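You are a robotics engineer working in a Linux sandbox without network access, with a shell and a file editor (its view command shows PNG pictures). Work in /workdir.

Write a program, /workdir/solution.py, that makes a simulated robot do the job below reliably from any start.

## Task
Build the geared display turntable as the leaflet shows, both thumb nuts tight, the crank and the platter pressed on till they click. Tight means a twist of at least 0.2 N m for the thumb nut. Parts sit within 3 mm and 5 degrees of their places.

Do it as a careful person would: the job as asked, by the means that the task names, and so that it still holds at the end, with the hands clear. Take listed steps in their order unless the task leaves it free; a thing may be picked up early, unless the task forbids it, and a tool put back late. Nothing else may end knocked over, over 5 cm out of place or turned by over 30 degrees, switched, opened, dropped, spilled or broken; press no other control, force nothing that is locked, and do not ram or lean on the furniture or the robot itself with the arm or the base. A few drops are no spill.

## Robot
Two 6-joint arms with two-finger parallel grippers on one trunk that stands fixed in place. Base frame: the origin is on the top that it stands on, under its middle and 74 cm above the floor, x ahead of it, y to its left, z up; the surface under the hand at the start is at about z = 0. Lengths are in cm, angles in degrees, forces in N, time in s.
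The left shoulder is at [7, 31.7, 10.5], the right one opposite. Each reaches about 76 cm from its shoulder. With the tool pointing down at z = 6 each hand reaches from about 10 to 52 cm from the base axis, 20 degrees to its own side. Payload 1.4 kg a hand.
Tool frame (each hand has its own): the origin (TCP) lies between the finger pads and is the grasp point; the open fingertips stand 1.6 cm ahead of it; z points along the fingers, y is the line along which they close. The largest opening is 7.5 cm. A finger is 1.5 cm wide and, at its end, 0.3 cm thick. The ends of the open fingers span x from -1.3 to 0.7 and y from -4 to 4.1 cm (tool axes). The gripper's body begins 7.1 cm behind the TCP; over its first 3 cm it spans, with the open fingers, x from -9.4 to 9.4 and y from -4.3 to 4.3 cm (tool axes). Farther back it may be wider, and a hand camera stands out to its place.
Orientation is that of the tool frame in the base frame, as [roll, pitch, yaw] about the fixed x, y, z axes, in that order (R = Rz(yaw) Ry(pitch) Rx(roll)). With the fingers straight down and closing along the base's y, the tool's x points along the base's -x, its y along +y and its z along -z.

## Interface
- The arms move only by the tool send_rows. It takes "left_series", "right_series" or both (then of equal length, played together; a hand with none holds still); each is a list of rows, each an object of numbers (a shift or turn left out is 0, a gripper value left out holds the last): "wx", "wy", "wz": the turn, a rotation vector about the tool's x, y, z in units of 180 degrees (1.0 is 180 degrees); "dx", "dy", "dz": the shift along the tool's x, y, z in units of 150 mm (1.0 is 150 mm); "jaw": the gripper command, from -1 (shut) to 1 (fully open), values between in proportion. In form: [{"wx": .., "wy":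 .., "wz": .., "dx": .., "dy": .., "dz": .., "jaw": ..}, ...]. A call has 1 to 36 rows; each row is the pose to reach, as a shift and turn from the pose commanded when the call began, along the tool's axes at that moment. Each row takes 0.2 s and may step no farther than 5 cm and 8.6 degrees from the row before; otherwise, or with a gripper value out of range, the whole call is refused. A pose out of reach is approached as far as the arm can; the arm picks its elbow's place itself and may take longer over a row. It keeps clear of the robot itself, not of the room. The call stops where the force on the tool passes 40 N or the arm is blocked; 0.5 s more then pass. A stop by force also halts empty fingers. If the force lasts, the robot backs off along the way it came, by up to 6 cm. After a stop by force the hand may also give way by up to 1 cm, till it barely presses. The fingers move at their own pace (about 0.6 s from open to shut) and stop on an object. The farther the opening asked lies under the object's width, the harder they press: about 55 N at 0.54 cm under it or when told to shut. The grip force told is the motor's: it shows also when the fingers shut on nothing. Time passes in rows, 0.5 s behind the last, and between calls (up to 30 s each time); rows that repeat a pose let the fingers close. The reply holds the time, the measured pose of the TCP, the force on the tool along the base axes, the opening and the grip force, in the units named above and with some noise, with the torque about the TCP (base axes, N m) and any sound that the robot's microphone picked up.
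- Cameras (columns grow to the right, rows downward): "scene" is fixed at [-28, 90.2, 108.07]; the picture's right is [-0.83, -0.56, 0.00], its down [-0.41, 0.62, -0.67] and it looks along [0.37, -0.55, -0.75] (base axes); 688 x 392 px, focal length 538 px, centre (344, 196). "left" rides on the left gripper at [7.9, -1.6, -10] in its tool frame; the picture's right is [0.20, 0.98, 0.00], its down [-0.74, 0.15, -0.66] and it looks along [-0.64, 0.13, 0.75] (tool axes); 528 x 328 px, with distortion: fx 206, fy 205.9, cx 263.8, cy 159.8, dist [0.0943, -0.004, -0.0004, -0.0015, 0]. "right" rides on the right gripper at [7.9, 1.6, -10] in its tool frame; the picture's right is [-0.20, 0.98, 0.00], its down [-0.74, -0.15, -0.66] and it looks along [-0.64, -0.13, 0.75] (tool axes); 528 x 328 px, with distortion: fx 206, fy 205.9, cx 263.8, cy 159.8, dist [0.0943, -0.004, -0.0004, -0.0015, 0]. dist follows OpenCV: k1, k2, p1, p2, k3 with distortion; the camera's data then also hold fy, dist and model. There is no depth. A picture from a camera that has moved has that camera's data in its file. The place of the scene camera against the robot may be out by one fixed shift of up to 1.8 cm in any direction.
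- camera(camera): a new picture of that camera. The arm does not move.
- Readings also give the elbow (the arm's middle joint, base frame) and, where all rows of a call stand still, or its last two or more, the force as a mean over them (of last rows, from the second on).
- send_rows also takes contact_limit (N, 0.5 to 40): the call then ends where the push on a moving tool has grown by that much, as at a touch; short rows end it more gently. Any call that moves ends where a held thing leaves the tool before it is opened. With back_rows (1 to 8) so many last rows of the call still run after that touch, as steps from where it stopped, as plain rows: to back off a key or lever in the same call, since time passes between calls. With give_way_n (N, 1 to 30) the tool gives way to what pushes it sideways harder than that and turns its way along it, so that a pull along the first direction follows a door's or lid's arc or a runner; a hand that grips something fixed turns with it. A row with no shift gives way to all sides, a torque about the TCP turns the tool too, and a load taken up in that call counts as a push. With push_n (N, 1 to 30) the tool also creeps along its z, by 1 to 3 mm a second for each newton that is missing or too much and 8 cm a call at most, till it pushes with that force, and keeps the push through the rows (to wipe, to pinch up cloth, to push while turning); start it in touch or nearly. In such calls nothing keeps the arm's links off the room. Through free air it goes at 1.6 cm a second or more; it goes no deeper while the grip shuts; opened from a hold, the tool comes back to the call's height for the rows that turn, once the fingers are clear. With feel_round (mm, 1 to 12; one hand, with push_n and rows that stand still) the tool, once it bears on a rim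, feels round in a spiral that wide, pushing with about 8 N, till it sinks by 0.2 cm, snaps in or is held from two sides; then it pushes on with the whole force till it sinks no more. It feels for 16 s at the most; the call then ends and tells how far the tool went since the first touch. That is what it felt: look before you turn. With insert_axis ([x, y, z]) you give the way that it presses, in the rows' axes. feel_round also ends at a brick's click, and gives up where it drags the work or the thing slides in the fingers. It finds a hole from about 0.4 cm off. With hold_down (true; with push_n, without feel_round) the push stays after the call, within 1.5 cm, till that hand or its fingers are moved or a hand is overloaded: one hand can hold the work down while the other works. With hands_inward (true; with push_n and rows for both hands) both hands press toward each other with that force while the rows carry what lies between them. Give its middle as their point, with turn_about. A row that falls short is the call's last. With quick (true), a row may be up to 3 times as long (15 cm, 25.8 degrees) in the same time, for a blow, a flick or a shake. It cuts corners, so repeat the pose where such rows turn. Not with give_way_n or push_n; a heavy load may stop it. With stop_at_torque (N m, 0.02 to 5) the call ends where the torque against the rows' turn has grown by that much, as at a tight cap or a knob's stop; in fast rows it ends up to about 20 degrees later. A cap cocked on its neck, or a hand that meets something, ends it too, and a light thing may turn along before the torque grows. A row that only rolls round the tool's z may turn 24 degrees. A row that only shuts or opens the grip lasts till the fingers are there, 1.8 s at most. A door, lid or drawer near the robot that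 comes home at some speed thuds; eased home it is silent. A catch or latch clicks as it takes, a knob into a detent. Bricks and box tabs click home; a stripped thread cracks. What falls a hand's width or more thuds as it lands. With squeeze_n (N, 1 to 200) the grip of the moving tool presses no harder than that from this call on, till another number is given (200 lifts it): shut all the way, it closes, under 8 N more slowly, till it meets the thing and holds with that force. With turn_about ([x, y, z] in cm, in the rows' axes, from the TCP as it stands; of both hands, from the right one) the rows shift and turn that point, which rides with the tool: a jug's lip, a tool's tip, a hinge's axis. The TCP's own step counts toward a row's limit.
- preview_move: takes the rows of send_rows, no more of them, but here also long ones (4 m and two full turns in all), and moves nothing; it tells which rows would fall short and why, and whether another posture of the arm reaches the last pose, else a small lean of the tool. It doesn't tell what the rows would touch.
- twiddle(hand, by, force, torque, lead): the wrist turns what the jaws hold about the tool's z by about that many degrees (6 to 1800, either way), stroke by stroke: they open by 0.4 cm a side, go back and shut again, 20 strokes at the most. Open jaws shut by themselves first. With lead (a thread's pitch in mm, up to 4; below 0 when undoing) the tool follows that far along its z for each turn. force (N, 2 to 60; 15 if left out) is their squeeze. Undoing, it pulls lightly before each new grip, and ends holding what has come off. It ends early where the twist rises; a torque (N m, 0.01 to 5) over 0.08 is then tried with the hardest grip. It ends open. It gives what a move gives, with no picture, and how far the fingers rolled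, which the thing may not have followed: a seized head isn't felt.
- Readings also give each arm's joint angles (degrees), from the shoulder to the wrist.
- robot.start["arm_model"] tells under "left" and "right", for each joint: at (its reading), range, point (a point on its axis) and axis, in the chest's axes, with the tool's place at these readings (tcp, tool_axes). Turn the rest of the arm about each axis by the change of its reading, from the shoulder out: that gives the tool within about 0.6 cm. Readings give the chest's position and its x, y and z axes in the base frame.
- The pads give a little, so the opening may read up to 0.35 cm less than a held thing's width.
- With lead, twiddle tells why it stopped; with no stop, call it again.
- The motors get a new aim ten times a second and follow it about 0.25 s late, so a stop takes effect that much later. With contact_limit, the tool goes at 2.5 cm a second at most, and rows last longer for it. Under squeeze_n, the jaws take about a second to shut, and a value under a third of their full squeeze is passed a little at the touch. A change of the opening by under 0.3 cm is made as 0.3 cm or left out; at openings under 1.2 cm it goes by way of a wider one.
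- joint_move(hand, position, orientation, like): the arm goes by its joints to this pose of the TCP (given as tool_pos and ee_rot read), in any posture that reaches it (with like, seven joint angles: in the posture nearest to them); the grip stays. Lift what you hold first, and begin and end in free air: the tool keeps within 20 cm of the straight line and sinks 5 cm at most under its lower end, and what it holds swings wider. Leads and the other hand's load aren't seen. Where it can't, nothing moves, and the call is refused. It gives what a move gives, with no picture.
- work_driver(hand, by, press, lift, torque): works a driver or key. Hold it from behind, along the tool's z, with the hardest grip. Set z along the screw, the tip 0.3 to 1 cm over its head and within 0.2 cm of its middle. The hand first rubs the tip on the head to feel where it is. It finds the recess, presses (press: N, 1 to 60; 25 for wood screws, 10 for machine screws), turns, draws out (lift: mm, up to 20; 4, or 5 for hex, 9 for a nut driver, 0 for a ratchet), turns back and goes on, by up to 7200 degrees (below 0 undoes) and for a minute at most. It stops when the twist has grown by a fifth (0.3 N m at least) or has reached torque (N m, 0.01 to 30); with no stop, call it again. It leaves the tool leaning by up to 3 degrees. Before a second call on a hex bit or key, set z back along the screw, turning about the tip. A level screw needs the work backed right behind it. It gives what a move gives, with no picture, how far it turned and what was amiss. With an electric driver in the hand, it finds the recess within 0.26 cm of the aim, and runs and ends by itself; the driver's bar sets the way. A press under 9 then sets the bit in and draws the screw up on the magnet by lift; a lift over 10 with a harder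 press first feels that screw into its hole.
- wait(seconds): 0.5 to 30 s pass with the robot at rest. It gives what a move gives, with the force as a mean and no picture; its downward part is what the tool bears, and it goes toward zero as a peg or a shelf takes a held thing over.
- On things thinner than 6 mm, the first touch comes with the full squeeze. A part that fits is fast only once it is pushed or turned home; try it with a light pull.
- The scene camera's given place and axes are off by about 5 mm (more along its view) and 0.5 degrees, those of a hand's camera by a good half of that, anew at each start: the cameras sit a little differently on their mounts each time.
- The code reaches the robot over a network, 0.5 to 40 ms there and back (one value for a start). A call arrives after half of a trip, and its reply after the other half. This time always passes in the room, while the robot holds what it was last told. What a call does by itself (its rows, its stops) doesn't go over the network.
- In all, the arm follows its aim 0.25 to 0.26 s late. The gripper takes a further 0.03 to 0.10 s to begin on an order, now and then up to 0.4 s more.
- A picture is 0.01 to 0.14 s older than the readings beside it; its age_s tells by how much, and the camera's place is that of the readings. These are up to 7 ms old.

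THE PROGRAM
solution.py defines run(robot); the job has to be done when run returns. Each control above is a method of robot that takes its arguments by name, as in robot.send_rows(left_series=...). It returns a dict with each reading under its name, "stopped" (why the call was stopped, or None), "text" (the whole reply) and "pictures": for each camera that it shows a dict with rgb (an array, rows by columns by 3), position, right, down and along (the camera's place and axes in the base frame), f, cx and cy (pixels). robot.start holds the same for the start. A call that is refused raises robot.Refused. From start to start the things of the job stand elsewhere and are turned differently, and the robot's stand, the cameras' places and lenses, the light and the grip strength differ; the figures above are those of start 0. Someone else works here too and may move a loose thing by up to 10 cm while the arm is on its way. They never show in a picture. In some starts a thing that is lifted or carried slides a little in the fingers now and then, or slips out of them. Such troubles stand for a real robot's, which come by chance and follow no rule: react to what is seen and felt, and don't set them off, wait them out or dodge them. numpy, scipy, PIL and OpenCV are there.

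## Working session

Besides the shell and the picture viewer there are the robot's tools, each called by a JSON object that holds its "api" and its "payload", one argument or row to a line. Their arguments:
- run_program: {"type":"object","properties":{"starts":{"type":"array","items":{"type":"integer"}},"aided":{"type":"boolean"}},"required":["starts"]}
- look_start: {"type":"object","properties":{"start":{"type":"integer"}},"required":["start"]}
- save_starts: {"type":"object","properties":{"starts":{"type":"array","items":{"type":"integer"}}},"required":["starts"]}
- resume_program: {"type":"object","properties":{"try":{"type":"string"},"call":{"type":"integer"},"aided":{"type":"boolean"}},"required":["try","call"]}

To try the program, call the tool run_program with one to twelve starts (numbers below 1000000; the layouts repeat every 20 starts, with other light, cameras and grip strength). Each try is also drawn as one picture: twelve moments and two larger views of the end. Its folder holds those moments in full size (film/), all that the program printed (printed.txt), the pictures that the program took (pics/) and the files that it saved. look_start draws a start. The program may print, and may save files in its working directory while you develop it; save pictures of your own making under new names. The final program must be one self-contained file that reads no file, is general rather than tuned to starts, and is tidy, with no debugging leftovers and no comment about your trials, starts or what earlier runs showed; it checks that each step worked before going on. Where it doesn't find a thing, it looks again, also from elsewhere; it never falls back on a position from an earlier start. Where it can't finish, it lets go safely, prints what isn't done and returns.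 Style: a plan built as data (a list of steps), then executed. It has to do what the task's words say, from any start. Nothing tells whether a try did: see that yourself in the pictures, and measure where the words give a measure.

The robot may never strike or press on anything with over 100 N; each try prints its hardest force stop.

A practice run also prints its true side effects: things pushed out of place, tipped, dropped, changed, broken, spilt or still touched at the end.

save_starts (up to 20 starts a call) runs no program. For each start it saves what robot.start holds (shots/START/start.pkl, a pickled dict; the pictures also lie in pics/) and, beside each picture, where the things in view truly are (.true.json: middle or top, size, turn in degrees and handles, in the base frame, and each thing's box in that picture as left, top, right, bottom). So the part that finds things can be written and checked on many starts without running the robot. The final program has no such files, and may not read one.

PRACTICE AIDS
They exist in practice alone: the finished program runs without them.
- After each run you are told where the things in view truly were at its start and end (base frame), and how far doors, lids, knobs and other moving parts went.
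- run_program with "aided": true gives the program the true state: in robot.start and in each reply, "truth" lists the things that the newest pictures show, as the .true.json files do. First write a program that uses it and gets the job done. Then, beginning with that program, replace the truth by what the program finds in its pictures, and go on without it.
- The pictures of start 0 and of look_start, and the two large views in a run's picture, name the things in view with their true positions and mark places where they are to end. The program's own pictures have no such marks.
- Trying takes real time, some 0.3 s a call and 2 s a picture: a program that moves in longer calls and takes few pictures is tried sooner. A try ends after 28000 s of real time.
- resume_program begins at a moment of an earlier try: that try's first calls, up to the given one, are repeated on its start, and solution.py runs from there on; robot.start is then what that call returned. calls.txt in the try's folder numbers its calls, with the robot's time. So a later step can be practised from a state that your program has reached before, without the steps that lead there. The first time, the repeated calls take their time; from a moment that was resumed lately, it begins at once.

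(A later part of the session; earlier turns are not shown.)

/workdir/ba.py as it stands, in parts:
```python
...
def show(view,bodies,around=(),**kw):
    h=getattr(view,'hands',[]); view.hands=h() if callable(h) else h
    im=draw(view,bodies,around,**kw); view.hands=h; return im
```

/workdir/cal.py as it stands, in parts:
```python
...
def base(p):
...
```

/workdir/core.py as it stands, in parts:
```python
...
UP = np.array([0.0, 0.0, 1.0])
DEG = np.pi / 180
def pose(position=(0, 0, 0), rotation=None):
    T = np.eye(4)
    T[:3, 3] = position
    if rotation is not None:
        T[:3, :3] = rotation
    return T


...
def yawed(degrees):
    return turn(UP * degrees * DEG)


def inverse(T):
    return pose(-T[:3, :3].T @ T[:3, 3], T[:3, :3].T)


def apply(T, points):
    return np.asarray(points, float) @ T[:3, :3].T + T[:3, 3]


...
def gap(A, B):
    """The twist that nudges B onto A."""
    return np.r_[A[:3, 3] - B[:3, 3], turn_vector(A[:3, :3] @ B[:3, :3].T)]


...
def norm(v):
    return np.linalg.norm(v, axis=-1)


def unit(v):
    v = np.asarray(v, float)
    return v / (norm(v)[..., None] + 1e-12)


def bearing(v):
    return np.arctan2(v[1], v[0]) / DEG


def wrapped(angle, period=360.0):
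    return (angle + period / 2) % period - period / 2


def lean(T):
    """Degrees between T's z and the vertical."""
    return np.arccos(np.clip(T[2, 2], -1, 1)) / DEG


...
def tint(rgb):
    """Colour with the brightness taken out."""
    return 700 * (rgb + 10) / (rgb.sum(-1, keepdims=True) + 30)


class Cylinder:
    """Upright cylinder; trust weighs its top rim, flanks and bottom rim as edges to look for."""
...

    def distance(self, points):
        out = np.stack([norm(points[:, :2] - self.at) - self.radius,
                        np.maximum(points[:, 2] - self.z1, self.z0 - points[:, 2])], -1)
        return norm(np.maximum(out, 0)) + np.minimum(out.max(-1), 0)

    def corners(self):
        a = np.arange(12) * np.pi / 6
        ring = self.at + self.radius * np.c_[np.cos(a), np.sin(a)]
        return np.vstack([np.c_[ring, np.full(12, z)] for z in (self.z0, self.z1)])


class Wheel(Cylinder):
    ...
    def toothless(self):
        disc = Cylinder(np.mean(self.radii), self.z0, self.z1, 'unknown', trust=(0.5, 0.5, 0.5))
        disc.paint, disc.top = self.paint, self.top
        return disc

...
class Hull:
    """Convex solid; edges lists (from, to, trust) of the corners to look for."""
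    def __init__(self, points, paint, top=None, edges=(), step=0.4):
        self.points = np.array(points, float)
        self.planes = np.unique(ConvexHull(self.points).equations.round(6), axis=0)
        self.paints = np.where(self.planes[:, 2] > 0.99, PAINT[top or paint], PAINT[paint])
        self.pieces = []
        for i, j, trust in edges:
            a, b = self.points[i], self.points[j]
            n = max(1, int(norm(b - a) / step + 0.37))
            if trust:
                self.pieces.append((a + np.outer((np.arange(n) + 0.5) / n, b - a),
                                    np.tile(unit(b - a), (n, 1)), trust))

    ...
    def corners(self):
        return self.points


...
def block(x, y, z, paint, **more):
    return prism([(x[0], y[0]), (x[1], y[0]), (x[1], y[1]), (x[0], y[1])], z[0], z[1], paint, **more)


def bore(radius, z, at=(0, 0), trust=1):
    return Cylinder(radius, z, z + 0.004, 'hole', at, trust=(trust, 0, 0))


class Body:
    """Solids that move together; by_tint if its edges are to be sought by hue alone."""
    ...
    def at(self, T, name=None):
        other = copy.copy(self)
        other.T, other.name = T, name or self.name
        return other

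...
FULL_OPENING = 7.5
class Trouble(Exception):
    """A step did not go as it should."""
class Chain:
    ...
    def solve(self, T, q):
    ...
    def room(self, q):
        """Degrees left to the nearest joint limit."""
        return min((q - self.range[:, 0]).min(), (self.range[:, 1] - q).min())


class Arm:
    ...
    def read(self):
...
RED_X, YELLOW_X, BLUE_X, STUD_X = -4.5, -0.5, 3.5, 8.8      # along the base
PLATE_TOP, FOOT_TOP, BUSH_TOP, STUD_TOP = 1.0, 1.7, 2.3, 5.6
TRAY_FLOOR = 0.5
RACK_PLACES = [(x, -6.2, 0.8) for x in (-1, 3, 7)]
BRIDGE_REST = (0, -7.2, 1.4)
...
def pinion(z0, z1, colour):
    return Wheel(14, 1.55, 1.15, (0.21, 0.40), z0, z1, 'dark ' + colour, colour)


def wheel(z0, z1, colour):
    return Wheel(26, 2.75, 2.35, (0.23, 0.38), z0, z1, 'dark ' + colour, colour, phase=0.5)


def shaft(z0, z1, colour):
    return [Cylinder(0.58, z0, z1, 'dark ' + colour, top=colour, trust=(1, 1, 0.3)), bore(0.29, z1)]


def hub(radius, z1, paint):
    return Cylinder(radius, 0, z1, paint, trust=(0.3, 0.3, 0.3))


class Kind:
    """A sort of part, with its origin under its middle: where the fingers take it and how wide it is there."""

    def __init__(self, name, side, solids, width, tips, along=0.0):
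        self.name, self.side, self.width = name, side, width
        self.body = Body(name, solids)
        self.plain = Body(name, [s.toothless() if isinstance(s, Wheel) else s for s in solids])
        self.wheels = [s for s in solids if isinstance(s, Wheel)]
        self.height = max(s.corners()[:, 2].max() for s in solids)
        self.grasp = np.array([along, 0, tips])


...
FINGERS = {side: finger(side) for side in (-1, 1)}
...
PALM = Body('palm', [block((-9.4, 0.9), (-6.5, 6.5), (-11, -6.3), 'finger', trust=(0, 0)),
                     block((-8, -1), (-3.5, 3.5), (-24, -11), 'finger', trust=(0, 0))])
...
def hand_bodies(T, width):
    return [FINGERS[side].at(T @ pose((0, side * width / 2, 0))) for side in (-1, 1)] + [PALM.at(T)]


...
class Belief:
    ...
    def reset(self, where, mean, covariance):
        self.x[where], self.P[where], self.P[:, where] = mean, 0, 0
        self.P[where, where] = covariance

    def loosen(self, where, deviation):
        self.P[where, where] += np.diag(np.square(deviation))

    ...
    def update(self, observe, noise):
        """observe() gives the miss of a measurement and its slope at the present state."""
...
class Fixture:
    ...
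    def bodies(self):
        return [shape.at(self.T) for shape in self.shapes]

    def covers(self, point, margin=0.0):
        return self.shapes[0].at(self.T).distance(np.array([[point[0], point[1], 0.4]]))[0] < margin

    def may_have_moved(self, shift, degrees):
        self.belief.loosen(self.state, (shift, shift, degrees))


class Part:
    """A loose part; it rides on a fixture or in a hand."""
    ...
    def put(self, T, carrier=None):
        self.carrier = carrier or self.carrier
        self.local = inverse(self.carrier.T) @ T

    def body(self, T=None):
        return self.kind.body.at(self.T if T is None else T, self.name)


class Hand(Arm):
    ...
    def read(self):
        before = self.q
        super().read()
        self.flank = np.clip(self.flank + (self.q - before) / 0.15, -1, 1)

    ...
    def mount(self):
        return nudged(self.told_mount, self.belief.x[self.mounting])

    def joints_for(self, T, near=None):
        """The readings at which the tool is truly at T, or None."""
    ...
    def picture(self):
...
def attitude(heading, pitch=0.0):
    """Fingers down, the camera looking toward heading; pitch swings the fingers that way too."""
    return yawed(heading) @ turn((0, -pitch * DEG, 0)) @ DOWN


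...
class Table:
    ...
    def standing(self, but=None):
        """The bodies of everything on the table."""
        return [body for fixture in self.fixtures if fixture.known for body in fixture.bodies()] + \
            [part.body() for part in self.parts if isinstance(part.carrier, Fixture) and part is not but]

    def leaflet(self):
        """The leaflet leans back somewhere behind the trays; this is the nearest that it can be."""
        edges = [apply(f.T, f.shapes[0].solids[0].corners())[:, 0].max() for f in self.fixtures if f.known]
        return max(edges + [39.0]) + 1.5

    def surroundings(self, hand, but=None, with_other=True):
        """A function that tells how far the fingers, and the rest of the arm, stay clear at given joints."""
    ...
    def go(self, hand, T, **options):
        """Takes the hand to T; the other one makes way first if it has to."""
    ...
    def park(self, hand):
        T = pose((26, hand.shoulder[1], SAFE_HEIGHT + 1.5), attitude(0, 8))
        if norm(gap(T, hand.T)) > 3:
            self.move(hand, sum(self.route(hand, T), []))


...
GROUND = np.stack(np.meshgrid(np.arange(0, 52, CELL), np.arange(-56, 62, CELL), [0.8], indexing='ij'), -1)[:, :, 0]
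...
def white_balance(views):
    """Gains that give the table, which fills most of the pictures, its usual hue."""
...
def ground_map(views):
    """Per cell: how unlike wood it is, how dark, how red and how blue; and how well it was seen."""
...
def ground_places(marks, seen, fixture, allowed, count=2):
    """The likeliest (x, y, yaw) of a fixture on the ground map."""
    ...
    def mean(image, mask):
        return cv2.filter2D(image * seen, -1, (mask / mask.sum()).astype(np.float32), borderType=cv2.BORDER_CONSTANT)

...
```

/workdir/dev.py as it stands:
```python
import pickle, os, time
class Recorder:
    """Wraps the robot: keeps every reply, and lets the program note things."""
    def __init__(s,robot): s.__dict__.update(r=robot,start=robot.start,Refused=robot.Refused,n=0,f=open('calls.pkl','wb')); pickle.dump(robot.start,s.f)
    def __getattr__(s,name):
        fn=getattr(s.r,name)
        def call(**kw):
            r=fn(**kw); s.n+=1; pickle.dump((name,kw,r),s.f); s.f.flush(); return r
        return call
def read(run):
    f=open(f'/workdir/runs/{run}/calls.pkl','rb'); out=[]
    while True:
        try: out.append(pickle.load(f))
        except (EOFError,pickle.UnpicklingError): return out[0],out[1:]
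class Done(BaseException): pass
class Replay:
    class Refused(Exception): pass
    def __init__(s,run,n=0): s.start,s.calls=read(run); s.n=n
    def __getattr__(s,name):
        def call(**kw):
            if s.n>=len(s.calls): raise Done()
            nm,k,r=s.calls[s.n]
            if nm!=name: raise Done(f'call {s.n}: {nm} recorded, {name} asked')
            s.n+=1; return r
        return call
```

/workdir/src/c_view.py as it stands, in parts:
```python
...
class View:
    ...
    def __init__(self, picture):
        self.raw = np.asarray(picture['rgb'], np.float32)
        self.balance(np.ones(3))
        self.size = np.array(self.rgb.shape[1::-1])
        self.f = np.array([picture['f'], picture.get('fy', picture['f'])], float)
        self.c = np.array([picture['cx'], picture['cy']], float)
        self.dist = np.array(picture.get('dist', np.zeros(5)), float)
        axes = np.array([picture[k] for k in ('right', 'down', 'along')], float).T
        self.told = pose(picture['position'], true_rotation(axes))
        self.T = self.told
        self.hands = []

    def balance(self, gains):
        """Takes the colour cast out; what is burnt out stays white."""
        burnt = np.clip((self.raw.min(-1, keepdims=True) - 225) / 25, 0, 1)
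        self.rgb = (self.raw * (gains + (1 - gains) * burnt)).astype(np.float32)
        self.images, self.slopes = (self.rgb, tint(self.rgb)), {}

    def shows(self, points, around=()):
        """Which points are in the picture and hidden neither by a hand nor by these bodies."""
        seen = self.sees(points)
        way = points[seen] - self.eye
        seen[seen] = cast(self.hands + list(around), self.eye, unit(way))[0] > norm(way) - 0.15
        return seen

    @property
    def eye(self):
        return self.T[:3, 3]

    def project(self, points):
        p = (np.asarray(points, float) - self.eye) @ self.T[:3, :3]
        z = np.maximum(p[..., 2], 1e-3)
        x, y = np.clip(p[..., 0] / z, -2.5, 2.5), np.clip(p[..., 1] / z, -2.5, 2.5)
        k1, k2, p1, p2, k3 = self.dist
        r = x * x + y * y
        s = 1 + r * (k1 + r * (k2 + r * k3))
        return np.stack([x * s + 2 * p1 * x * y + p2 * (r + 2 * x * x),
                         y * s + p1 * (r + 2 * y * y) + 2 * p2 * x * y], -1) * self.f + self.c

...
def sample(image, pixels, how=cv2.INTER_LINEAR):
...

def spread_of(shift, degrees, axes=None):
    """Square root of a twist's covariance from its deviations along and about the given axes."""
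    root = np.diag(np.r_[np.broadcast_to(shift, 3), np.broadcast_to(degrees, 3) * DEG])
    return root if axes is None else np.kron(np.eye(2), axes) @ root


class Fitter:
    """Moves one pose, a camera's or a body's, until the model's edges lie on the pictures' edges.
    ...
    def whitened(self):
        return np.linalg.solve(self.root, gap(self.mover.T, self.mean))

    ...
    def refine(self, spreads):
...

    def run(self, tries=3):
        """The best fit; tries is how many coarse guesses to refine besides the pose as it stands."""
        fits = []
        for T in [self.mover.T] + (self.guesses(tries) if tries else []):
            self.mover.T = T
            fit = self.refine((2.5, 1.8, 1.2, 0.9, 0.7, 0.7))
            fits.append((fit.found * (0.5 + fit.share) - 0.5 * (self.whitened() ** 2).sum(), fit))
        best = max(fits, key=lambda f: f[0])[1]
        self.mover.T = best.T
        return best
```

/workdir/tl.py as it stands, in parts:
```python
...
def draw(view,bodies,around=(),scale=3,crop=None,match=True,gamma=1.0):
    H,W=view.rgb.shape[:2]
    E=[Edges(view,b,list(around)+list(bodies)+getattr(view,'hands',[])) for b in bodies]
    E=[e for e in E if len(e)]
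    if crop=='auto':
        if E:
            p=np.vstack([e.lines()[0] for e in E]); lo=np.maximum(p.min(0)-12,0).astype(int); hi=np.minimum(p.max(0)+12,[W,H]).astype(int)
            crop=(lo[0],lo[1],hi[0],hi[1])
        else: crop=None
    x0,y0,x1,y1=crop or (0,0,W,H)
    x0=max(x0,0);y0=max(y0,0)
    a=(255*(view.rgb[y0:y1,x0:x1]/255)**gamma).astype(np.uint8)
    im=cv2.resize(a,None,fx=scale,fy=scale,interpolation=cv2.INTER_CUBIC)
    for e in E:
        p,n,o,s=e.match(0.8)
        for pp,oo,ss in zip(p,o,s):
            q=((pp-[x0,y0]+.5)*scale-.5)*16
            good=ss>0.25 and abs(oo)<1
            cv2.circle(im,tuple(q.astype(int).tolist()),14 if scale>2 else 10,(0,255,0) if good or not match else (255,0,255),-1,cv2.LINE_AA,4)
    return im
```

View /workdir/v/a.png

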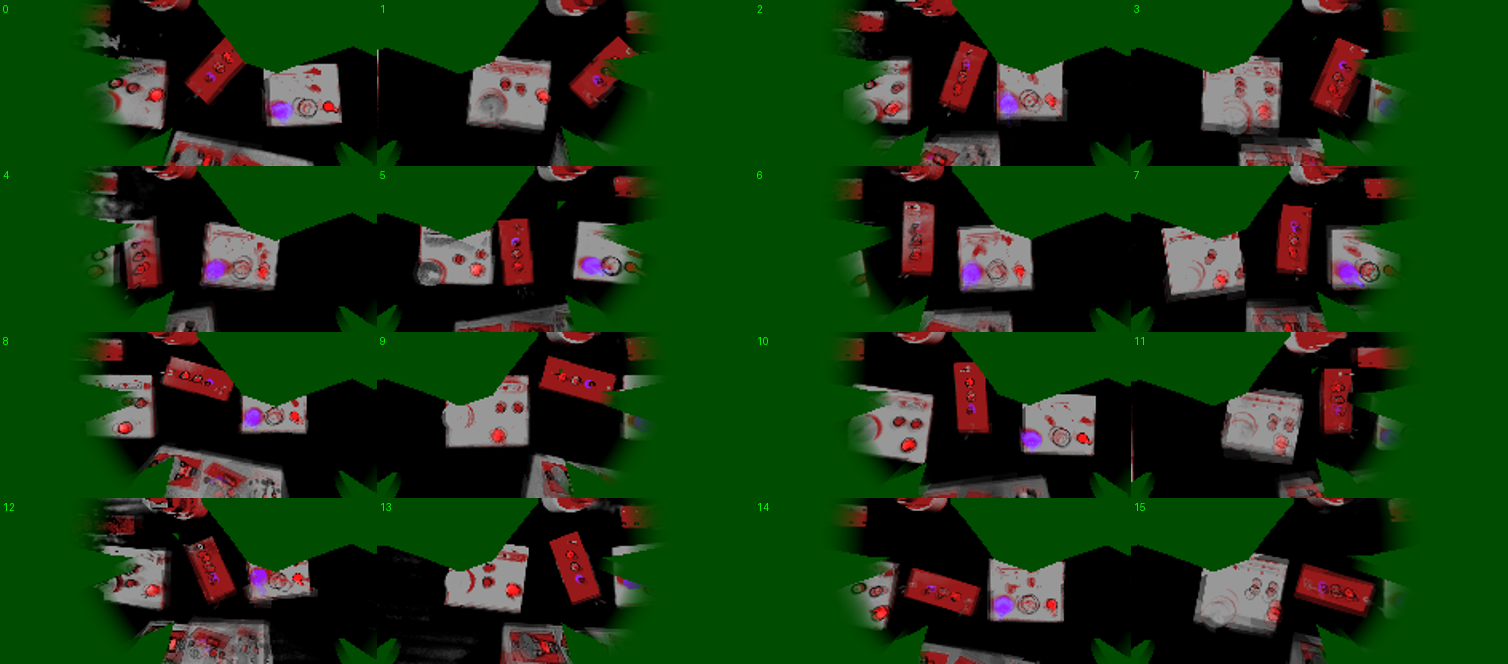

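```bash
cd /workdir; python - <<'E'
s=open('src/c_view.py').read()
s=s.replace("        self.hands = []\n","        self.riding, self.passing = [], []\n")
s=s.replace('''    def balance(self, gains):''','''    @property
    def hands(self):
        """What hides the table: the bodies that ride with the camera, and the other hand."""
        return [body.at(self.T @ body.T) for body in self.riding] + self.passing

    def balance(self, gains):''')
s=s.replace('''def spread_of(shift, degrees, axes=None):
    """Square root of a twist's covariance from its deviations along and about the given axes."""
    root = np.diag(np.r_[np.broadcast_to(shift, 3), np.broadcast_to(degrees, 3) * DEG])
    return root if axes is None else np.kron(np.eye(2), axes) @ root
''','''def spread_of(shift, degrees, axes=np.eye(3), lever=(0, 0, 0)):
    """Square root of a twist's covariance, from the deviations along and about axes through a pivot.

    lever leads from the pivot to the origin of the pose that the twist nudges.
    """
    carry = np.eye(6)
    carry[:3, 3:] = np.cross(np.eye(3), lever).T
    return carry @ np.kron(np.eye(2), axes) @ np.diag(np.r_[np.broadcast_to(shift, 3), np.broadcast_to(degrees, 3) * DEG])
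''')
s=s.replace('''    def run(self, tries=3):
        """The best fit; tries is how many coarse guesses to refine besides the pose as it stands."""
        fits = []
        for T in [self.mover.T] + (self.guesses(tries) if tries else []):
            self.mover.T = T
            fit = self.refine((2.5, 1.8, 1.2, 0.9, 0.7, 0.7))
            fits.append((fit.found * (0.5 + fit.share) - 0.5 * (self.whitened() ** 2).sum(), fit))
        best = max(fits, key=lambda f: f[0])[1]
''','''    def run(self, tries=3, enough=2.0):
        """The best fit. Unless a share of enough is reached from where the pose stands, coarse guesses are tried too."""
        def attempt(T):
            self.mover.T = T
            fit = self.refine((2.5, 1.8, 1.2, 0.9, 0.7, 0.7))
            return fit.found * (0.5 + fit.share) - 0.5 * (self.whitened() ** 2).sum(), fit

        start = self.mover.T
        fits = [attempt(start)]
        if tries and fits[0][1].share < enough:
            self.mover.T = start
            fits += [attempt(T) for T in self.guesses(tries)]
        best = max(fits, key=lambda f: f[0])[1]
''')
open('src/c_view.py','w').write(s)

s=open('src/e_kit.py').read()
a=s.index('class Kind'); b=s.index('BASE = ')
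s=s[:a]+'''Spot = namedtuple('Spot', 'colour height radius')


class Kind:
    """A sort of part, with its origin under its middle.

    grip is its width between the fingers and the height of their tips; spot is the disc of colour that gives it away.
    """

    def __init__(self, name, side, solids, grip, spot=None, along=0.0):
        self.name, self.side, self.spot = name, side, spot
        self.width, self.grasp = grip[0], np.array([along, 0, grip[1]])
        self.body = Body(name, solids)
        self.plain = Body(name, [s.toothless() if isinstance(s, Wheel) else s for s in solids])
        self.wheels = [s for s in solids if isinstance(s, Wheel)]
        self.height = max(s.corners()[:, 2].max() for s in solids)


AXLE = Kind('axle', 'left', [Cylinder(0.295, 0.03, 4.28, 'steel', top='bright')], (0.6, 2.6))
DOUBLE_GEAR = Kind('double gear', 'left', [
    wheel(0, 0.8, 'yellow'), pinion(0.8, 1.7, 'yellow'), Cylinder(0.55, 1.7, 1.8, 'yellow', trust=(0, 0, 0)),
    bore(0.29, 1.8)], (3.05, 0.9), Spot('yellow', 0.6, 2.6))
SMALL_GEAR = Kind('small gear', 'left', [pinion(0, 0.77, 'red'), *shaft(0.77, 3.76, 'red')], (1.2, 2.0), Spot('red', 0.6, 1.4))
TALL_GEAR = Kind('tall gear', 'left', [hub(0.6, 0.95, 'dark blue'), wheel(0.95, 1.7, 'blue'), *shaft(1.7, 4.98, 'blue')],
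                 (1.2, 3.0), Spot('blue', 1.4, 2.6))
SPACER = Kind('spacer', 'left', [Cylinder(0.78, 0, 2.48, 'black', top='soot'), bore(0.32, 2.48)],
              (1.6, 1.1), Spot('black', 1.25, 0.9))
BRIDGE = Kind('bridge', 'right', [
    block((-10, 10), (-1.32, 1.32), (0, 0.5), 'steel', top='bright', trust=(1, 0.4)),
    *(bore(0.33, 0.5, (x, 0)) for x in (-STUD_X, YELLOW_X, STUD_X)), *(bore(0.63, 0.5, (x, 0)) for x in (RED_X, BLUE_X))],
    (2.6, -0.35), along=-2.4)
NUT = Kind('thumb nut', 'right', [hub(0.7, 0.55, 'brass'), Cylinder(1.25, 0.55, 1.4, 'brass'), bore(0.28, 1.4)],
           (2.55, 0.45), Spot('yellow', 1.0, 1.3))
CRANK = Kind('crank', 'right', [hub(0.9, 0.45, 'dark red'), Cylinder(1.77, 0.45, 1.17, 'dark red', top='red'),
                                Cylinder(0.4, 1.17, 2.75, 'black', (-1.2, 0))], (3.6, 0.3), Spot('red', 0.9, 1.8))
PLATTER = Kind('platter', 'right', [
    hub(0.9, 1.0, 'dark white'), Cylinder(4.02, 1.0, 1.4, 'dark white', top='white'),
    Cylinder(0.69, 1.4, 3.6, 'dark white', top='white', trust=(0.6, 0.6, 0))], (1.4, 1.8), Spot('white', 1.3, 4.0))
CRANK.plain = Body('crank', CRANK.body.solids[:2])

'''+s[b:]
open('src/e_kit.py','w').write(s)

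s=open('src/h_seeing.py').read()
s+='''

def likeness(colour, rgb):
    """0 to 1: how much each pixel looks like a paint."""
    hue, light = tint(rgb), rgb.sum(-1)
    red, warmth = hue[..., 0] - hue[..., 1], hue[..., 0] - hue[..., 2]
    usual = np.median(light)
    measure = {'red': (red - 100) / 90, 'blue': (-warmth - 70) / 90,
               'yellow': np.minimum(hue[..., 1] - hue[..., 2] - 85, 170 - red) / 60,
               'black': np.minimum((0.5 - light / usual) / 0.15, (90 - abs(warmth)) / 40),
               'white': (light / usual - 0.6) * np.clip((130 - abs(warmth)) / 70, 0, 1)}
    return np.clip(measure[colour], 0, 1)


def spots(spot, views, around, floor, count=6):
    """Places within 24 cm of around where the pictures agree on a disc of that colour and size, the best first."""
    steps = np.arange(-24, 24.1, 0.25)
    grid = np.stack(np.meshgrid(around[0] + steps, around[1] + steps, [floor + spot.height], indexing='ij'), -1)[:, :, 0]
    radius = np.hypot(*np.meshgrid(*[np.arange(-20, 21) * 0.25] * 2))
    inside = (radius < spot.radius - 0.1) & (radius > spot.radius - 1.3)
    outside = (radius > spot.radius + 0.15) & (radius < spot.radius + 0.8)
    kernel = (inside / inside.sum() - outside / outside.sum()).astype(np.float32)
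    total, weight = 0, 0.15
    for view in views:
        coarse = view.shows(grid[::4, ::4].reshape(-1, 3)).reshape(grid[::4, ::4].shape[:2])
        seen = cv2.resize(cv2.erode(coarse.astype(np.float32), np.ones((2, 2))), grid.shape[1::-1])
        like = sample(likeness(spot.colour, view.rgb).astype(np.float32), view.project(grid))
        worth = seen * np.minimum(1, 25 / norm(grid - view.eye)) ** 2
        total, weight = total + like * worth, weight + worth
    score = cv2.filter2D((total / weight).astype(np.float32), -1, kernel)
    peaks = np.argwhere((score == cv2.dilate(score, np.ones((7, 7)))) & (score > 0.04))
    return [grid[i, j, :2] for i, j in sorted(peaks, key=lambda k: -score[tuple(k)])[:count]]


def turned_to_match(part, T, views, around):
    """T turned about its z so that the part's teeth, or its handle, lie as the pictures show them."""
    kind = part.kind
    if kind is CRANK:
        turns = [T @ pose(rotation=yawed(a)) for a in range(0, 360, 10)]
        handle = kind.body.solids[-1]
        levels = [(*handle.at, z) for z in np.linspace(handle.z0 + 0.2, handle.z1 - 0.1, 4)]
        return min(turns, key=lambda U: sum((sample(v.rgb, v.project(apply(U, levels))).max(-1)).sum() for v in views))
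    angles, yaws = np.arange(0, 360, 1.5) * DEG, np.arange(-90, 90, 0.25) * DEG
    agreement = -1e-3 * abs(yaws)
    for toothed in kind.wheels:
        radius, teeth, wave = np.mean(toothed.radii), 2 * np.pi / toothed.pitch, 0
        ring = apply(T, np.c_[radius * np.cos(angles), radius * np.sin(angles), np.full(len(angles), toothed.z1 + 0.02)])
        for view in views:
            seen = view.shows(ring, around + [kind.plain.at(T)])
            if seen.sum() > 20:
                vivid = np.ptp(sample(view.rgb, view.project(ring[seen])), axis=-1)
                wave = wave + (vivid - vivid.mean()) @ np.exp(1j * teeth * (angles[seen] - toothed.first))
        agreement = agreement + np.cos(teeth * yaws - np.angle(wave)) * (wave != 0)
    return T @ pose(rotation=yawed(yaws[agreement.argmax()] / DEG))


class Eyes(Table):
    """Finds the base, the trays and the parts with the hands' cameras."""

    NOISE = np.diag(np.r_[[0.025] * 3, [0.07 * DEG] * 3] ** 2)

    def snap(self, hand):
        view, other = hand.picture(), self.other(hand)
        to_camera = inverse(hand.mount)
        view.riding = hand_bodies(to_camera, hand.width) + \\
            [part.body(to_camera @ part.local) for part in self.parts if part.carrier is hand]
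        view.passing = hand_bodies(other.T, other.width) + [part.body() for part in self.parts if part.carrier is other]
        view.anchor = None
        return view

    def look(self, hand, fixture):
        """A picture whose camera is placed by the fixture in it; view.anchor is None if that failed."""
        view = self.snap(hand)
        for search in (False, True):
            view.T, H = hand.camera(fixture)
            spread = H @ self.belief.P @ H.T + self.NOISE
            if search:
                wide = spread_of((0.8, 0.8, 0.3), (0.7, 0.7, 4), lever=view.eye - fixture.T[:3, 3])
                spread = spread + wide @ wide.T
            if self.anchor(view, fixture, np.linalg.cholesky(spread), enough=0.72 + search):
                break
        return view

    def anchor(self, view, fixture, root, enough=2.0):
        """Fits the camera to a fixture and tells the belief."""
        start = view.T
        fit = Fitter([view], self.standing(), root, marks=fixture.bodies()).run(3, enough)
        if fit.share < 0.5 or fit.found < 22:
            view.T = start
            return False
        relative = inverse(fixture.T) @ fit.T
        noise = np.linalg.inv(fit.certainty + np.diag(np.r_[[1 / 20] * 3, [1.0] * 3] ** 2)) + self.NOISE

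        def observe():
            camera, H = view.hand.camera(fixture)
            return gap(fixture.T @ relative, camera), H

        miss, H = observe()
        if miss @ np.linalg.solve(H @ self.belief.P @ H.T + noise, miss) > 40:
            fixture.may_have_moved(1.0, 5.0)
            self.belief.loosen(view.hand.play, np.full(6, 0.2))
        self.belief.update(observe, noise)
        view.anchor, view.relative, view.fit = fixture, relative, fit
        view.T = fixture.T @ relative
        return True

    def fit_mount(self, hand, views):
        """Finds where the camera truly sits from the fingers in its pictures."""
        own = [copy.copy(view) for view in views]
        for view in own:
            view.T, view.riding, view.passing = hand.told_mount, [], []
        fingers = Body('fingers', [s.moved((0, side * views[0].width / 2, 0)) for side in (-1, 1) for s in FINGERS[side].solids])
        fit = Fitter(own, [PALM], spread_of(0.3, 0.25, lever=-hand.told_mount[:3, 3]), body=fingers).run(3)
        if fit.share > 0.5:
            self.belief.reset(hand.mounting, gap(inverse(fit.T) @ hand.told_mount, hand.told_mount),
                              np.diag(np.r_[[0.04] * 3, [0.15 * DEG] * 3] ** 2))

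    def sweep(self, hand):
        """Pictures of the hand's half of the table."""
        side, views = np.sign(hand.shoulder[1]), []
        for x, y, heading in ((27, 31, 0), (25, 33, 70), (25, 39, -75), (25, 25, -80), (24, 14, -30), (24, 9, -85)):
            self.go(hand, pose((x, side * y, 17.5), attitude(side * heading, 8)), opening=FULL_OPENING)
            views.append(self.snap(hand))
        self.park(hand)
        return views

    def viewpoint(self, hand, target, heading, pitch, distance, pixel=(0, -0.42)):
        """The tool's pose that puts target at a place in the picture (in focal lengths from its centre)."""
        R = attitude(heading, pitch)
        eye = np.asarray(target) - distance * R @ hand.mount[:3, :3] @ unit((*pixel, 1))
        return pose(eye - R @ hand.mount[:3, 3], R)

    def visit(self, hand, target, swings=(0, 50, -50)):
        """Takes the camera to see target from several sides; yields at each."""
        for swing in swings:
            for distance, pitch, less in itertools.product((26, 23, 30), (8, 20, 32), (1, 0.5)):
                T = self.viewpoint(hand, target, bearing(target - hand.shoulder) + swing * less, pitch, distance)
                q = hand.joints_for(T)
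                if q is not None and hand.chain.room(q) > 3 and T[2, 3] > 11 and \\
                        min(self.surroundings(hand, with_other=False)(q, FULL_OPENING)) > 2.5:
                    self.go(hand, T, opening=FULL_OPENING)
                    yield
                    break

    def settle_on(self, view, fixture, places):
        """Takes the first of some rough places for a fixture that bears a close fit."""
        start, fits = view.T, []
        for place in places:
            view.T, T = start, pose((*place[:2], 0), yawed(place[2]))
            marks = [shape.at(T) for shape in fixture.shapes]
            fit = Fitter([view], marks, spread_of((0.7, 0.7, 1.2), 2.5, lever=view.eye - T[:3, 3]), marks=marks).run(3)
            fits.append((fit.found * fit.share, fit, place))
        _, fit, place = max(fits, key=lambda f: f[0])
        view.T = start
        if fit.share < 0.58 or fit.found < 40:
            return False
        self.belief.reset(fixture.state, place, np.diag([25.0, 25.0, 100.0]))
        view.T, fixture.known = fit.T, True
        return self.anchor(view, fixture, spread_of(0.5, 1.5), enough=0)

    def free_ground(self, fixture, side=0):
        allowed = (GROUND[..., 0] > 8) & (GROUND[..., 0] < 42) & (GROUND[..., 1] * side >= 0)
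        for other in self.fixtures:
            if other.known and other is not fixture:
                allowed &= other.bodies()[0].distance(GROUND.reshape(-1, 3)).reshape(allowed.shape) > 2
        return allowed

    def find_fixture(self, hand, fixture, views):
        """Picks a fixture out of overview pictures and studies it from several sides."""
        side = 0 if fixture is self.base else hand.shoulder[1]
        allowed, fixture.known = self.free_ground(fixture, side), False
        for _, rough in ground_places(*ground_map(views), fixture, allowed, 3):
            studied, near = [], allowed & (norm(GROUND[..., :2] - rough[:2]) < 7)
            for _ in self.visit(hand, np.r_[rough[:2], 1]):
                if fixture.known:
                    view = self.look(hand, fixture)
                else:
                    view = self.snap(hand)
                    places = [p for _, p in ground_places(*ground_map([view]), fixture, near)]
                    if fixture.name == 'gear tray':
                        places += [p + (0, 0, 180) for p in places]
                    self.settle_on(view, fixture, places)
                studied.append(view)
            if fixture.known:
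                return [view for view in studied if view.anchor]
        raise Trouble('the %s was not found' % fixture.name)

    def fit_part(self, part, views, T, root, thorough=True):
        """Fits a part to pictures; thorough also searches around T and for the way it is turned."""
        around = [body for body in self.standing(but=part)]
        if thorough and (part.kind.wheels or part.kind is CRANK):
            rough = Fitter(views, around, root, body=part.kind.plain.at(T, part.name)).run(2).T
            T = turned_to_match(part, rough, views, around)
            root = np.linalg.cholesky(root @ root.T + np.diag([0, 0, 0, 0, 0, (3 * DEG) ** 2]))
            return Fitter(views, around, root, body=part.body(T)).run(0)
        return Fitter(views, around, root, body=part.body(T)).run(3, 2.0 if thorough else 0.6)

    def floor_at(self, point):
        if any(tray.covers(point, -0.2) for tray in self.trays.values()):
            return TRAY_FLOOR
        return PLATE_TOP if self.base.covers(point, -0.2) else 0.0

    def find_part(self, part, views):
        """Looks for a standing part in these pictures; tells whether it was found."""
        kind, tray = part.kind, self.trays[part.kind.side]
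        if kind is BRIDGE:
            guesses = [tray.T @ pose(rotation=yawed(a)) @ pose(BRIDGE_REST, yawed(b)) for a in (0, 180) for b in (0, 180)]
            root = spread_of((0.15, 0.1, 0.08), (0.5, 0.3, 0.5), tray.T[:3, :3])
        else:
            taken = [other.T[:2, 3] for other in self.parts if other is not part and isinstance(other.carrier, Fixture)]
            places = [p for p in spots(kind.spot, views, tray.T[:3, 3], TRAY_FLOOR, 8)
                      if all(norm(p - q) > 1.3 for q in taken) and p[0] < self.leaflet() + 6 and not self.base.covers(p, -3)]
            guesses = [pose((*p, self.floor_at(p))) for p in places[:4]]
            root = spread_of((0.3, 0.3, 0.1), (2.5, 2.5, 0.5))
        fits = []
        for T in guesses:
            fits.append(self.fit_part(part, views, T, root, thorough=kind is not BRIDGE))
            if fits[-1].share > 0.7 and fits[-1].found > 40 and kind is not BRIDGE:
                break
        best = max(fits, key=lambda f: f.share * min(f.found, 60), default=None)
        if best is None or best.share < 0.5 or best.found < 20:
            return False
        part.put(best.T, tray)
        part.fit = best
        return True

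    def survey(self):
        """Finds the trays, the base and the parts."""
        for hand in self.hands.values():
            self.park(hand)
        sweeps = {}
        for side, hand in self.hands.items():
            sweeps[side] = views = self.sweep(hand)
            hand.gains = white_balance(views)
            for view in views:
                view.balance(hand.gains)
            self.fit_mount(hand, views[::2])
            studied = self.find_fixture(hand, self.trays[side], views)
            self.park(hand)
            for view in studied:
                view.T = view.anchor.T @ view.relative
            for part in self.parts:
                if part.kind.side == side and part.kind is not AXLE:
                    self.find_part(part, studied)
        for part, place in zip([p for p in self.parts if p.kind is AXLE], RACK_PLACES):
            part.carrier, part.local = self.trays['left'], pose(place)
        first, second = self.hands['right'], self.hands['left']
        self.find_fixture(first, self.base, sweeps['right'] + sweeps['left'])
        self.park(first)
        for _ in self.visit(second, self.base.T[:3, 3] + UP):
            self.look(second, self.base)
        self.park(second)
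'''
open('src/h_seeing.py','w').write(s)
s=open('src/b_solids.py').read()
s=s.replace('''    def distance(self, points):
        return (points @ self.planes''','''    def moved(self, shift):
        return Hull(self.points + shift, *self.making)

    def distance(self, points):
        return (points @ self.planes''').replace("        self.points = np.array(points, float)\n","        self.points, self.making = np.array(points, float), (paint, top, edges, step)\n")
open('src/b_solids.py','w').write(s)
s=open('tl.py').read()
s=s.replace("getattr(view,'hands',[])","view.hands")
open('tl.py','w').write(s)
E
python build.py
cat >> dev.py <<'E'
import numpy as np
np.set_printoptions(precision=2, suppress=True, linewidth=200)
NAMES={'base':'turntable base','crank':'hand crank'}
def truths(W):
    R=W.link.robot; return R.truth
def terr(W,name,T,mid):
    import core
    c=core.apply(T,mid); L=[t for t in W.link.robot.truth if t['name']==NAMES.get(name,name)]
    if not L: return None
    t=min(L,key=lambda t:np.linalg.norm(c-t['centre']))
    return np.r_[c-t['centre'],core.wrapped(core.bearing(T[:3,0])-t['yaw']),core.lean(T),t['tilt']]
def note(R,r):
    new=r.get('truth') or []
    R.truth=[t for t in getattr(R,'truth',[]) if not any(n['name']==t['name'] and (np.linalg.norm(np.subtract(n['centre'],t['centre']))<1.2 or t['name'] not in('axle','spacer','thumb nut')) for n in new)]+new
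E
python - <<'E'
s=open('/workdir/dev.py').read()
s=s.replace("n=0,f=open('calls.pkl','wb')); pickle.dump(robot.start,s.f)","n=0,truth=[],f=open('calls.pkl','wb')); pickle.dump(robot.start,s.f); note(s,robot.start)")
s=s.replace("s.f.flush(); return r","s.f.flush(); note(s,r); return r").replace("s.start,s.calls=read(run); s.n=n","s.start,s.calls=read(run); s.n=n; s.truth=[]; note(s,s.start)").replace("s.n+=1; return r","s.n+=1; note(s,r); return r")
open('/workdir/dev.py','w').write(s)
E
cat > solution.py <<'E'
import sys,time; sys.path.insert(0,'/workdir')
from core import *
import dev
def main(R):
    W=Eyes(R); t0=time.process_time()
    W.parts=[Part(f'{k.name} {i}',k) for i,k in enumerate([AXLE]*3+[DOUBLE_GEAR,SMALL_GEAR,TALL_GEAR,SPACER,SPACER,BRIDGE,PLATTER,CRANK,NUT,NUT])]
    an=W.anchor
    def anchor(view,f,*a,**k):
        ok=an(view,f,*a,**k); print(R.n,view.hand.side,f.name,ok and (round(view.fit.share,2),round(view.fit.found)),gap(view.T,view.hand.camera(f)[0])/[1,1,1,DEG,DEG,DEG]); return ok
    W.anchor=anchor
    W.survey()
    for f in W.fixtures: print(f.name,dev.terr(W,f.name,f.T,(0,0,0)))
    for p in W.parts: print(p.name,p.carrier and dev.terr(W,p.kind.name,p.T,(0,0,p.kind.height/2)),hasattr(p,'fit') and (round(p.fit.share,2),round(p.fit.found)))
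    for h in W.hands.values(): print(W.belief.x[h.offsets],W.belief.x[h.mounting])
    print('cpu',time.process_time()-t0)
    return W
def run(robot): main(dev.Recorder(robot))
E
```

```text
(no output)
```

{"api": "run_program", "payload": {
  "starts": [23],
  "aided": true
}}

```text
start 23: the program crashed; ended at 12 s after 6 calls; force stops 0; side effects: none; picture: runs/009_start23/film.png
truly, at the start (base frame, cm): turntable base middle [21.7, 5.9, 2.8], turned -90.0 degrees; axle middle [22.3, 30.5, 3.0], turned -90.0 degrees; axle middle [22.3, 26.5, 3.0], turned -90.0 degrees; axle middle [22.3, 22.5, 3.0], turned -90.0 degrees; small gear middle [30.6, 36.4, 2.4], turned -76.0 degrees; double gear middle [32.5, 30.0, 1.4], turned -90.0 degrees; tall gear middle [31.8, 20.6, 3.1], turned -112.0 degrees; spacer middle [26.5, 36.9, 1.8], turned 71.0 degrees; spacer middle [26.9, 31.7, 1.8], turned -158.0 degrees; bridge middle [22.3, -22.5, 1.7], turned -90.0 degrees; thumb nut middle [28.1, -14.0, 1.2], turned -90.0 degrees; thumb nut middle [26.3, -18.1, 1.2], turned -90.0 degrees; hand crank middle [35.0, -15.5, 1.9], turned -90.0 degrees; platter middle [35.4, -31.5, 2.3], turned 52.0 degrees; gear tray middle [28.5, 29.5, 1.0], turned -90.0 degrees; platter tray middle [29.5, -22.5, 0.7], turned -90.0 degrees
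truly, at the end (base frame, cm): turntable base middle [21.7, 5.9, 2.8], turned -90.0 degrees; axle middle [22.3, 30.5, 3.0], turned -90.0 degrees; axle middle [22.3, 26.5, 3.0], turned -90.0 degrees; axle middle [22.3, 22.5, 3.0], turned -90.0 degrees; small gear middle [30.6, 36.4, 2.4], turned -76.0 degrees; double gear middle [32.5, 30.0, 1.4], turned -90.0 degrees; tall gear middle [31.8, 20.6, 3.1], turned -112.0 degrees; spacer middle [26.5, 36.9, 1.8], turned 71.0 degrees; spacer middle [26.9, 31.7, 1.8], turned -158.0 degrees; bridge middle [22.3, -22.5, 1.7], turned -90.0 degrees; thumb nut middle [28.1, -14.0, 1.2], turned -90.0 degrees; thumb nut middle [26.3, -18.1, 1.2], turned -90.0 degrees; hand crank middle [35.0, -15.5, 1.9], turned -90.0 degrees; platter middle [35.4, -31.5, 2.3], turned 52.0 degrees; platter tray middle [29.5, -22.5, 0.7], turned -90.0 degrees; gear tray middle [28.5, 29.5, 1.0], turned -90.0 degrees
Traceback (most recent call last):
  File "solution.py", line 17, in run
    def run(robot): main(dev.Recorder(robot))
                    ~~~~^^^^^^^^^^^^^^^^^^^^^
  File "solution.py", line 11, in main
    W.survey()
    ~~~~~~~~^^
  File "/workdir/core.py", line 1480, in survey
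    sweeps[side] = views = self.sweep(hand)
                           ~~~~~~~~~~^^^^^^
  File "/workdir/core.py", line 1369, in sweep
    self.go(hand, pose((x, side * y, 17.5), attitude(side * heading, 8)), opening=FULL_OPENING)
    ~~~~~~~^^^^^^^^^^^^^^^^^^^^^^^^^^^^^^^^^^^^^^^^^^^^^^^^^^^^^^^^^^^^^^^^^^^^^^^^^^^^^^^^^^^^
  File "/workdir/core.py", line 1164, in go
    up, across, down = self.route(hand, T)
                       ~~~~~~~~~~^^^^^^^^^
  File "/workdir/core.py", line 1152, in route
    raise Trouble('the %s hand cannot reach there' % hand.side)
core.Trouble: the left hand cannot reach there
```

```bash
cd /workdir; ls; wc -l src/*.py; cat build.py; cat solution.py; cat dev.py
```

```text
__pycache__
ba.py
build.py
cal.py
core.py
dev.py
kit0.py
lab.py
ml.py
mont.py
pics
runs
shots
solution.py
src
start0
t1.py
t10.py
t2.py
t3.py
t4.py
t5.py
t6.py
t7.py
t8.py
t9.py
tl.py
v
   83 src/a_geom.py
  201 src/b_solids.py
  285 src/c_view.py
  193 src/d_arm.py
  130 src/e_kit.py
  170 src/f_belief.py
  112 src/g_motion.py
  325 src/h_seeing.py
 1499 total
import glob,sys
def source(): return ''.join(open(f).read() for f in sorted(glob.glob('/workdir/src/*.py')))
if __name__=='__main__':
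    open('/workdir/core.py','w').write(source())
import sys,time; sys.path.insert(0,'/workdir')
from core import *
import dev
def main(R):
    W=Eyes(R); t0=time.process_time()
    W.parts=[Part(f'{k.name} {i}',k) for i,k in enumerate([AXLE]*3+[DOUBLE_GEAR,SMALL_GEAR,TALL_GEAR,SPACER,SPACER,BRIDGE,PLATTER,CRANK,NUT,NUT])]
    an=W.anchor
    def anchor(view,f,*a,**k):
        ok=an(view,f,*a,**k); print(R.n,view.hand.side,f.name,ok and (round(view.fit.share,2),round(view.fit.found)),gap(view.T,view.hand.camera(f)[0])/[1,1,1,DEG,DEG,DEG]); return ok
    W.anchor=anchor
    W.survey()
    for f in W.fixtures: print(f.name,dev.terr(W,f.name,f.T,(0,0,0)))
    for p in W.parts: print(p.name,p.carrier and dev.terr(W,p.kind.name,p.T,(0,0,p.kind.height/2)),hasattr(p,'fit') and (round(p.fit.share,2),round(p.fit.found)))
    for h in W.hands.values(): print(W.belief.x[h.offsets],W.belief.x[h.mounting])
    print('cpu',time.process_time()-t0)
    return W
def run(robot): main(dev.Recorder(robot))
import pickle, os, time
class Recorder:
    """Wraps the robot: keeps every reply, and lets the program note things."""
    def __init__(s,robot): s.__dict__.update(r=robot,start=robot.start,Refused=robot.Refused,n=0,truth=[],f=open('calls.pkl','wb')); pickle.dump(robot.start,s.f); note(s,robot.start)
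    def __getattr__(s,name):
        fn=getattr(s.r,name)
        def call(**kw):
            r=fn(**kw); s.n+=1; pickle.dump((name,kw,r),s.f); s.f.flush(); note(s,r); return r
        return call
def read(run):
    f=open(f'/workdir/runs/{run}/calls.pkl','rb'); out=[]
    while True:
        try: out.append(pickle.load(f))
        except (EOFError,pickle.UnpicklingError): return out[0],out[1:]
class Done(BaseException): pass
class Replay:
    class Refused(Exception): pass
    def __init__(s,run,n=0): s.start,s.calls=read(run); s.n=n; s.truth=[]; note(s,s.start)
    def __getattr__(s,name):
        def call(**kw):
            if s.n>=len(s.calls): raise Done()
            nm,k,r=s.calls[s.n]
            if nm!=name: raise Done(f'call {s.n}: {nm} recorded, {name} asked')
            s.n+=1; note(s,r); return r
        return call
import numpy as np
np.set_printoptions(precision=2, suppress=True, linewidth=200)
NAMES={'base':'turntable base','crank':'hand crank'}
def truths(W):
    R=W.link.robot; return R.truth
def terr(W,name,T,mid):
    import core
    c=core.apply(T,mid); L=[t for t in W.link.robot.truth if t['name']==NAMES.get(name,name)]
    if not L: return None
    t=min(L,key=lambda t:np.linalg.norm(c-t['centre']))
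    return np.r_[c-t['centre'],core.wrapped(core.bearing(T[:3,0])-t['yaw']),core.lean(T),t['tilt']]
def note(R,r):
    new=r.get('truth') or []
    R.truth=[t for t in getattr(R,'truth',[]) if not any(n['name']==t['name'] and (np.linalg.norm(np.subtract(n['centre'],t['centre']))<1.2 or t['name'] not in('axle','spacer','thumb nut')) for n in new)]+new
```

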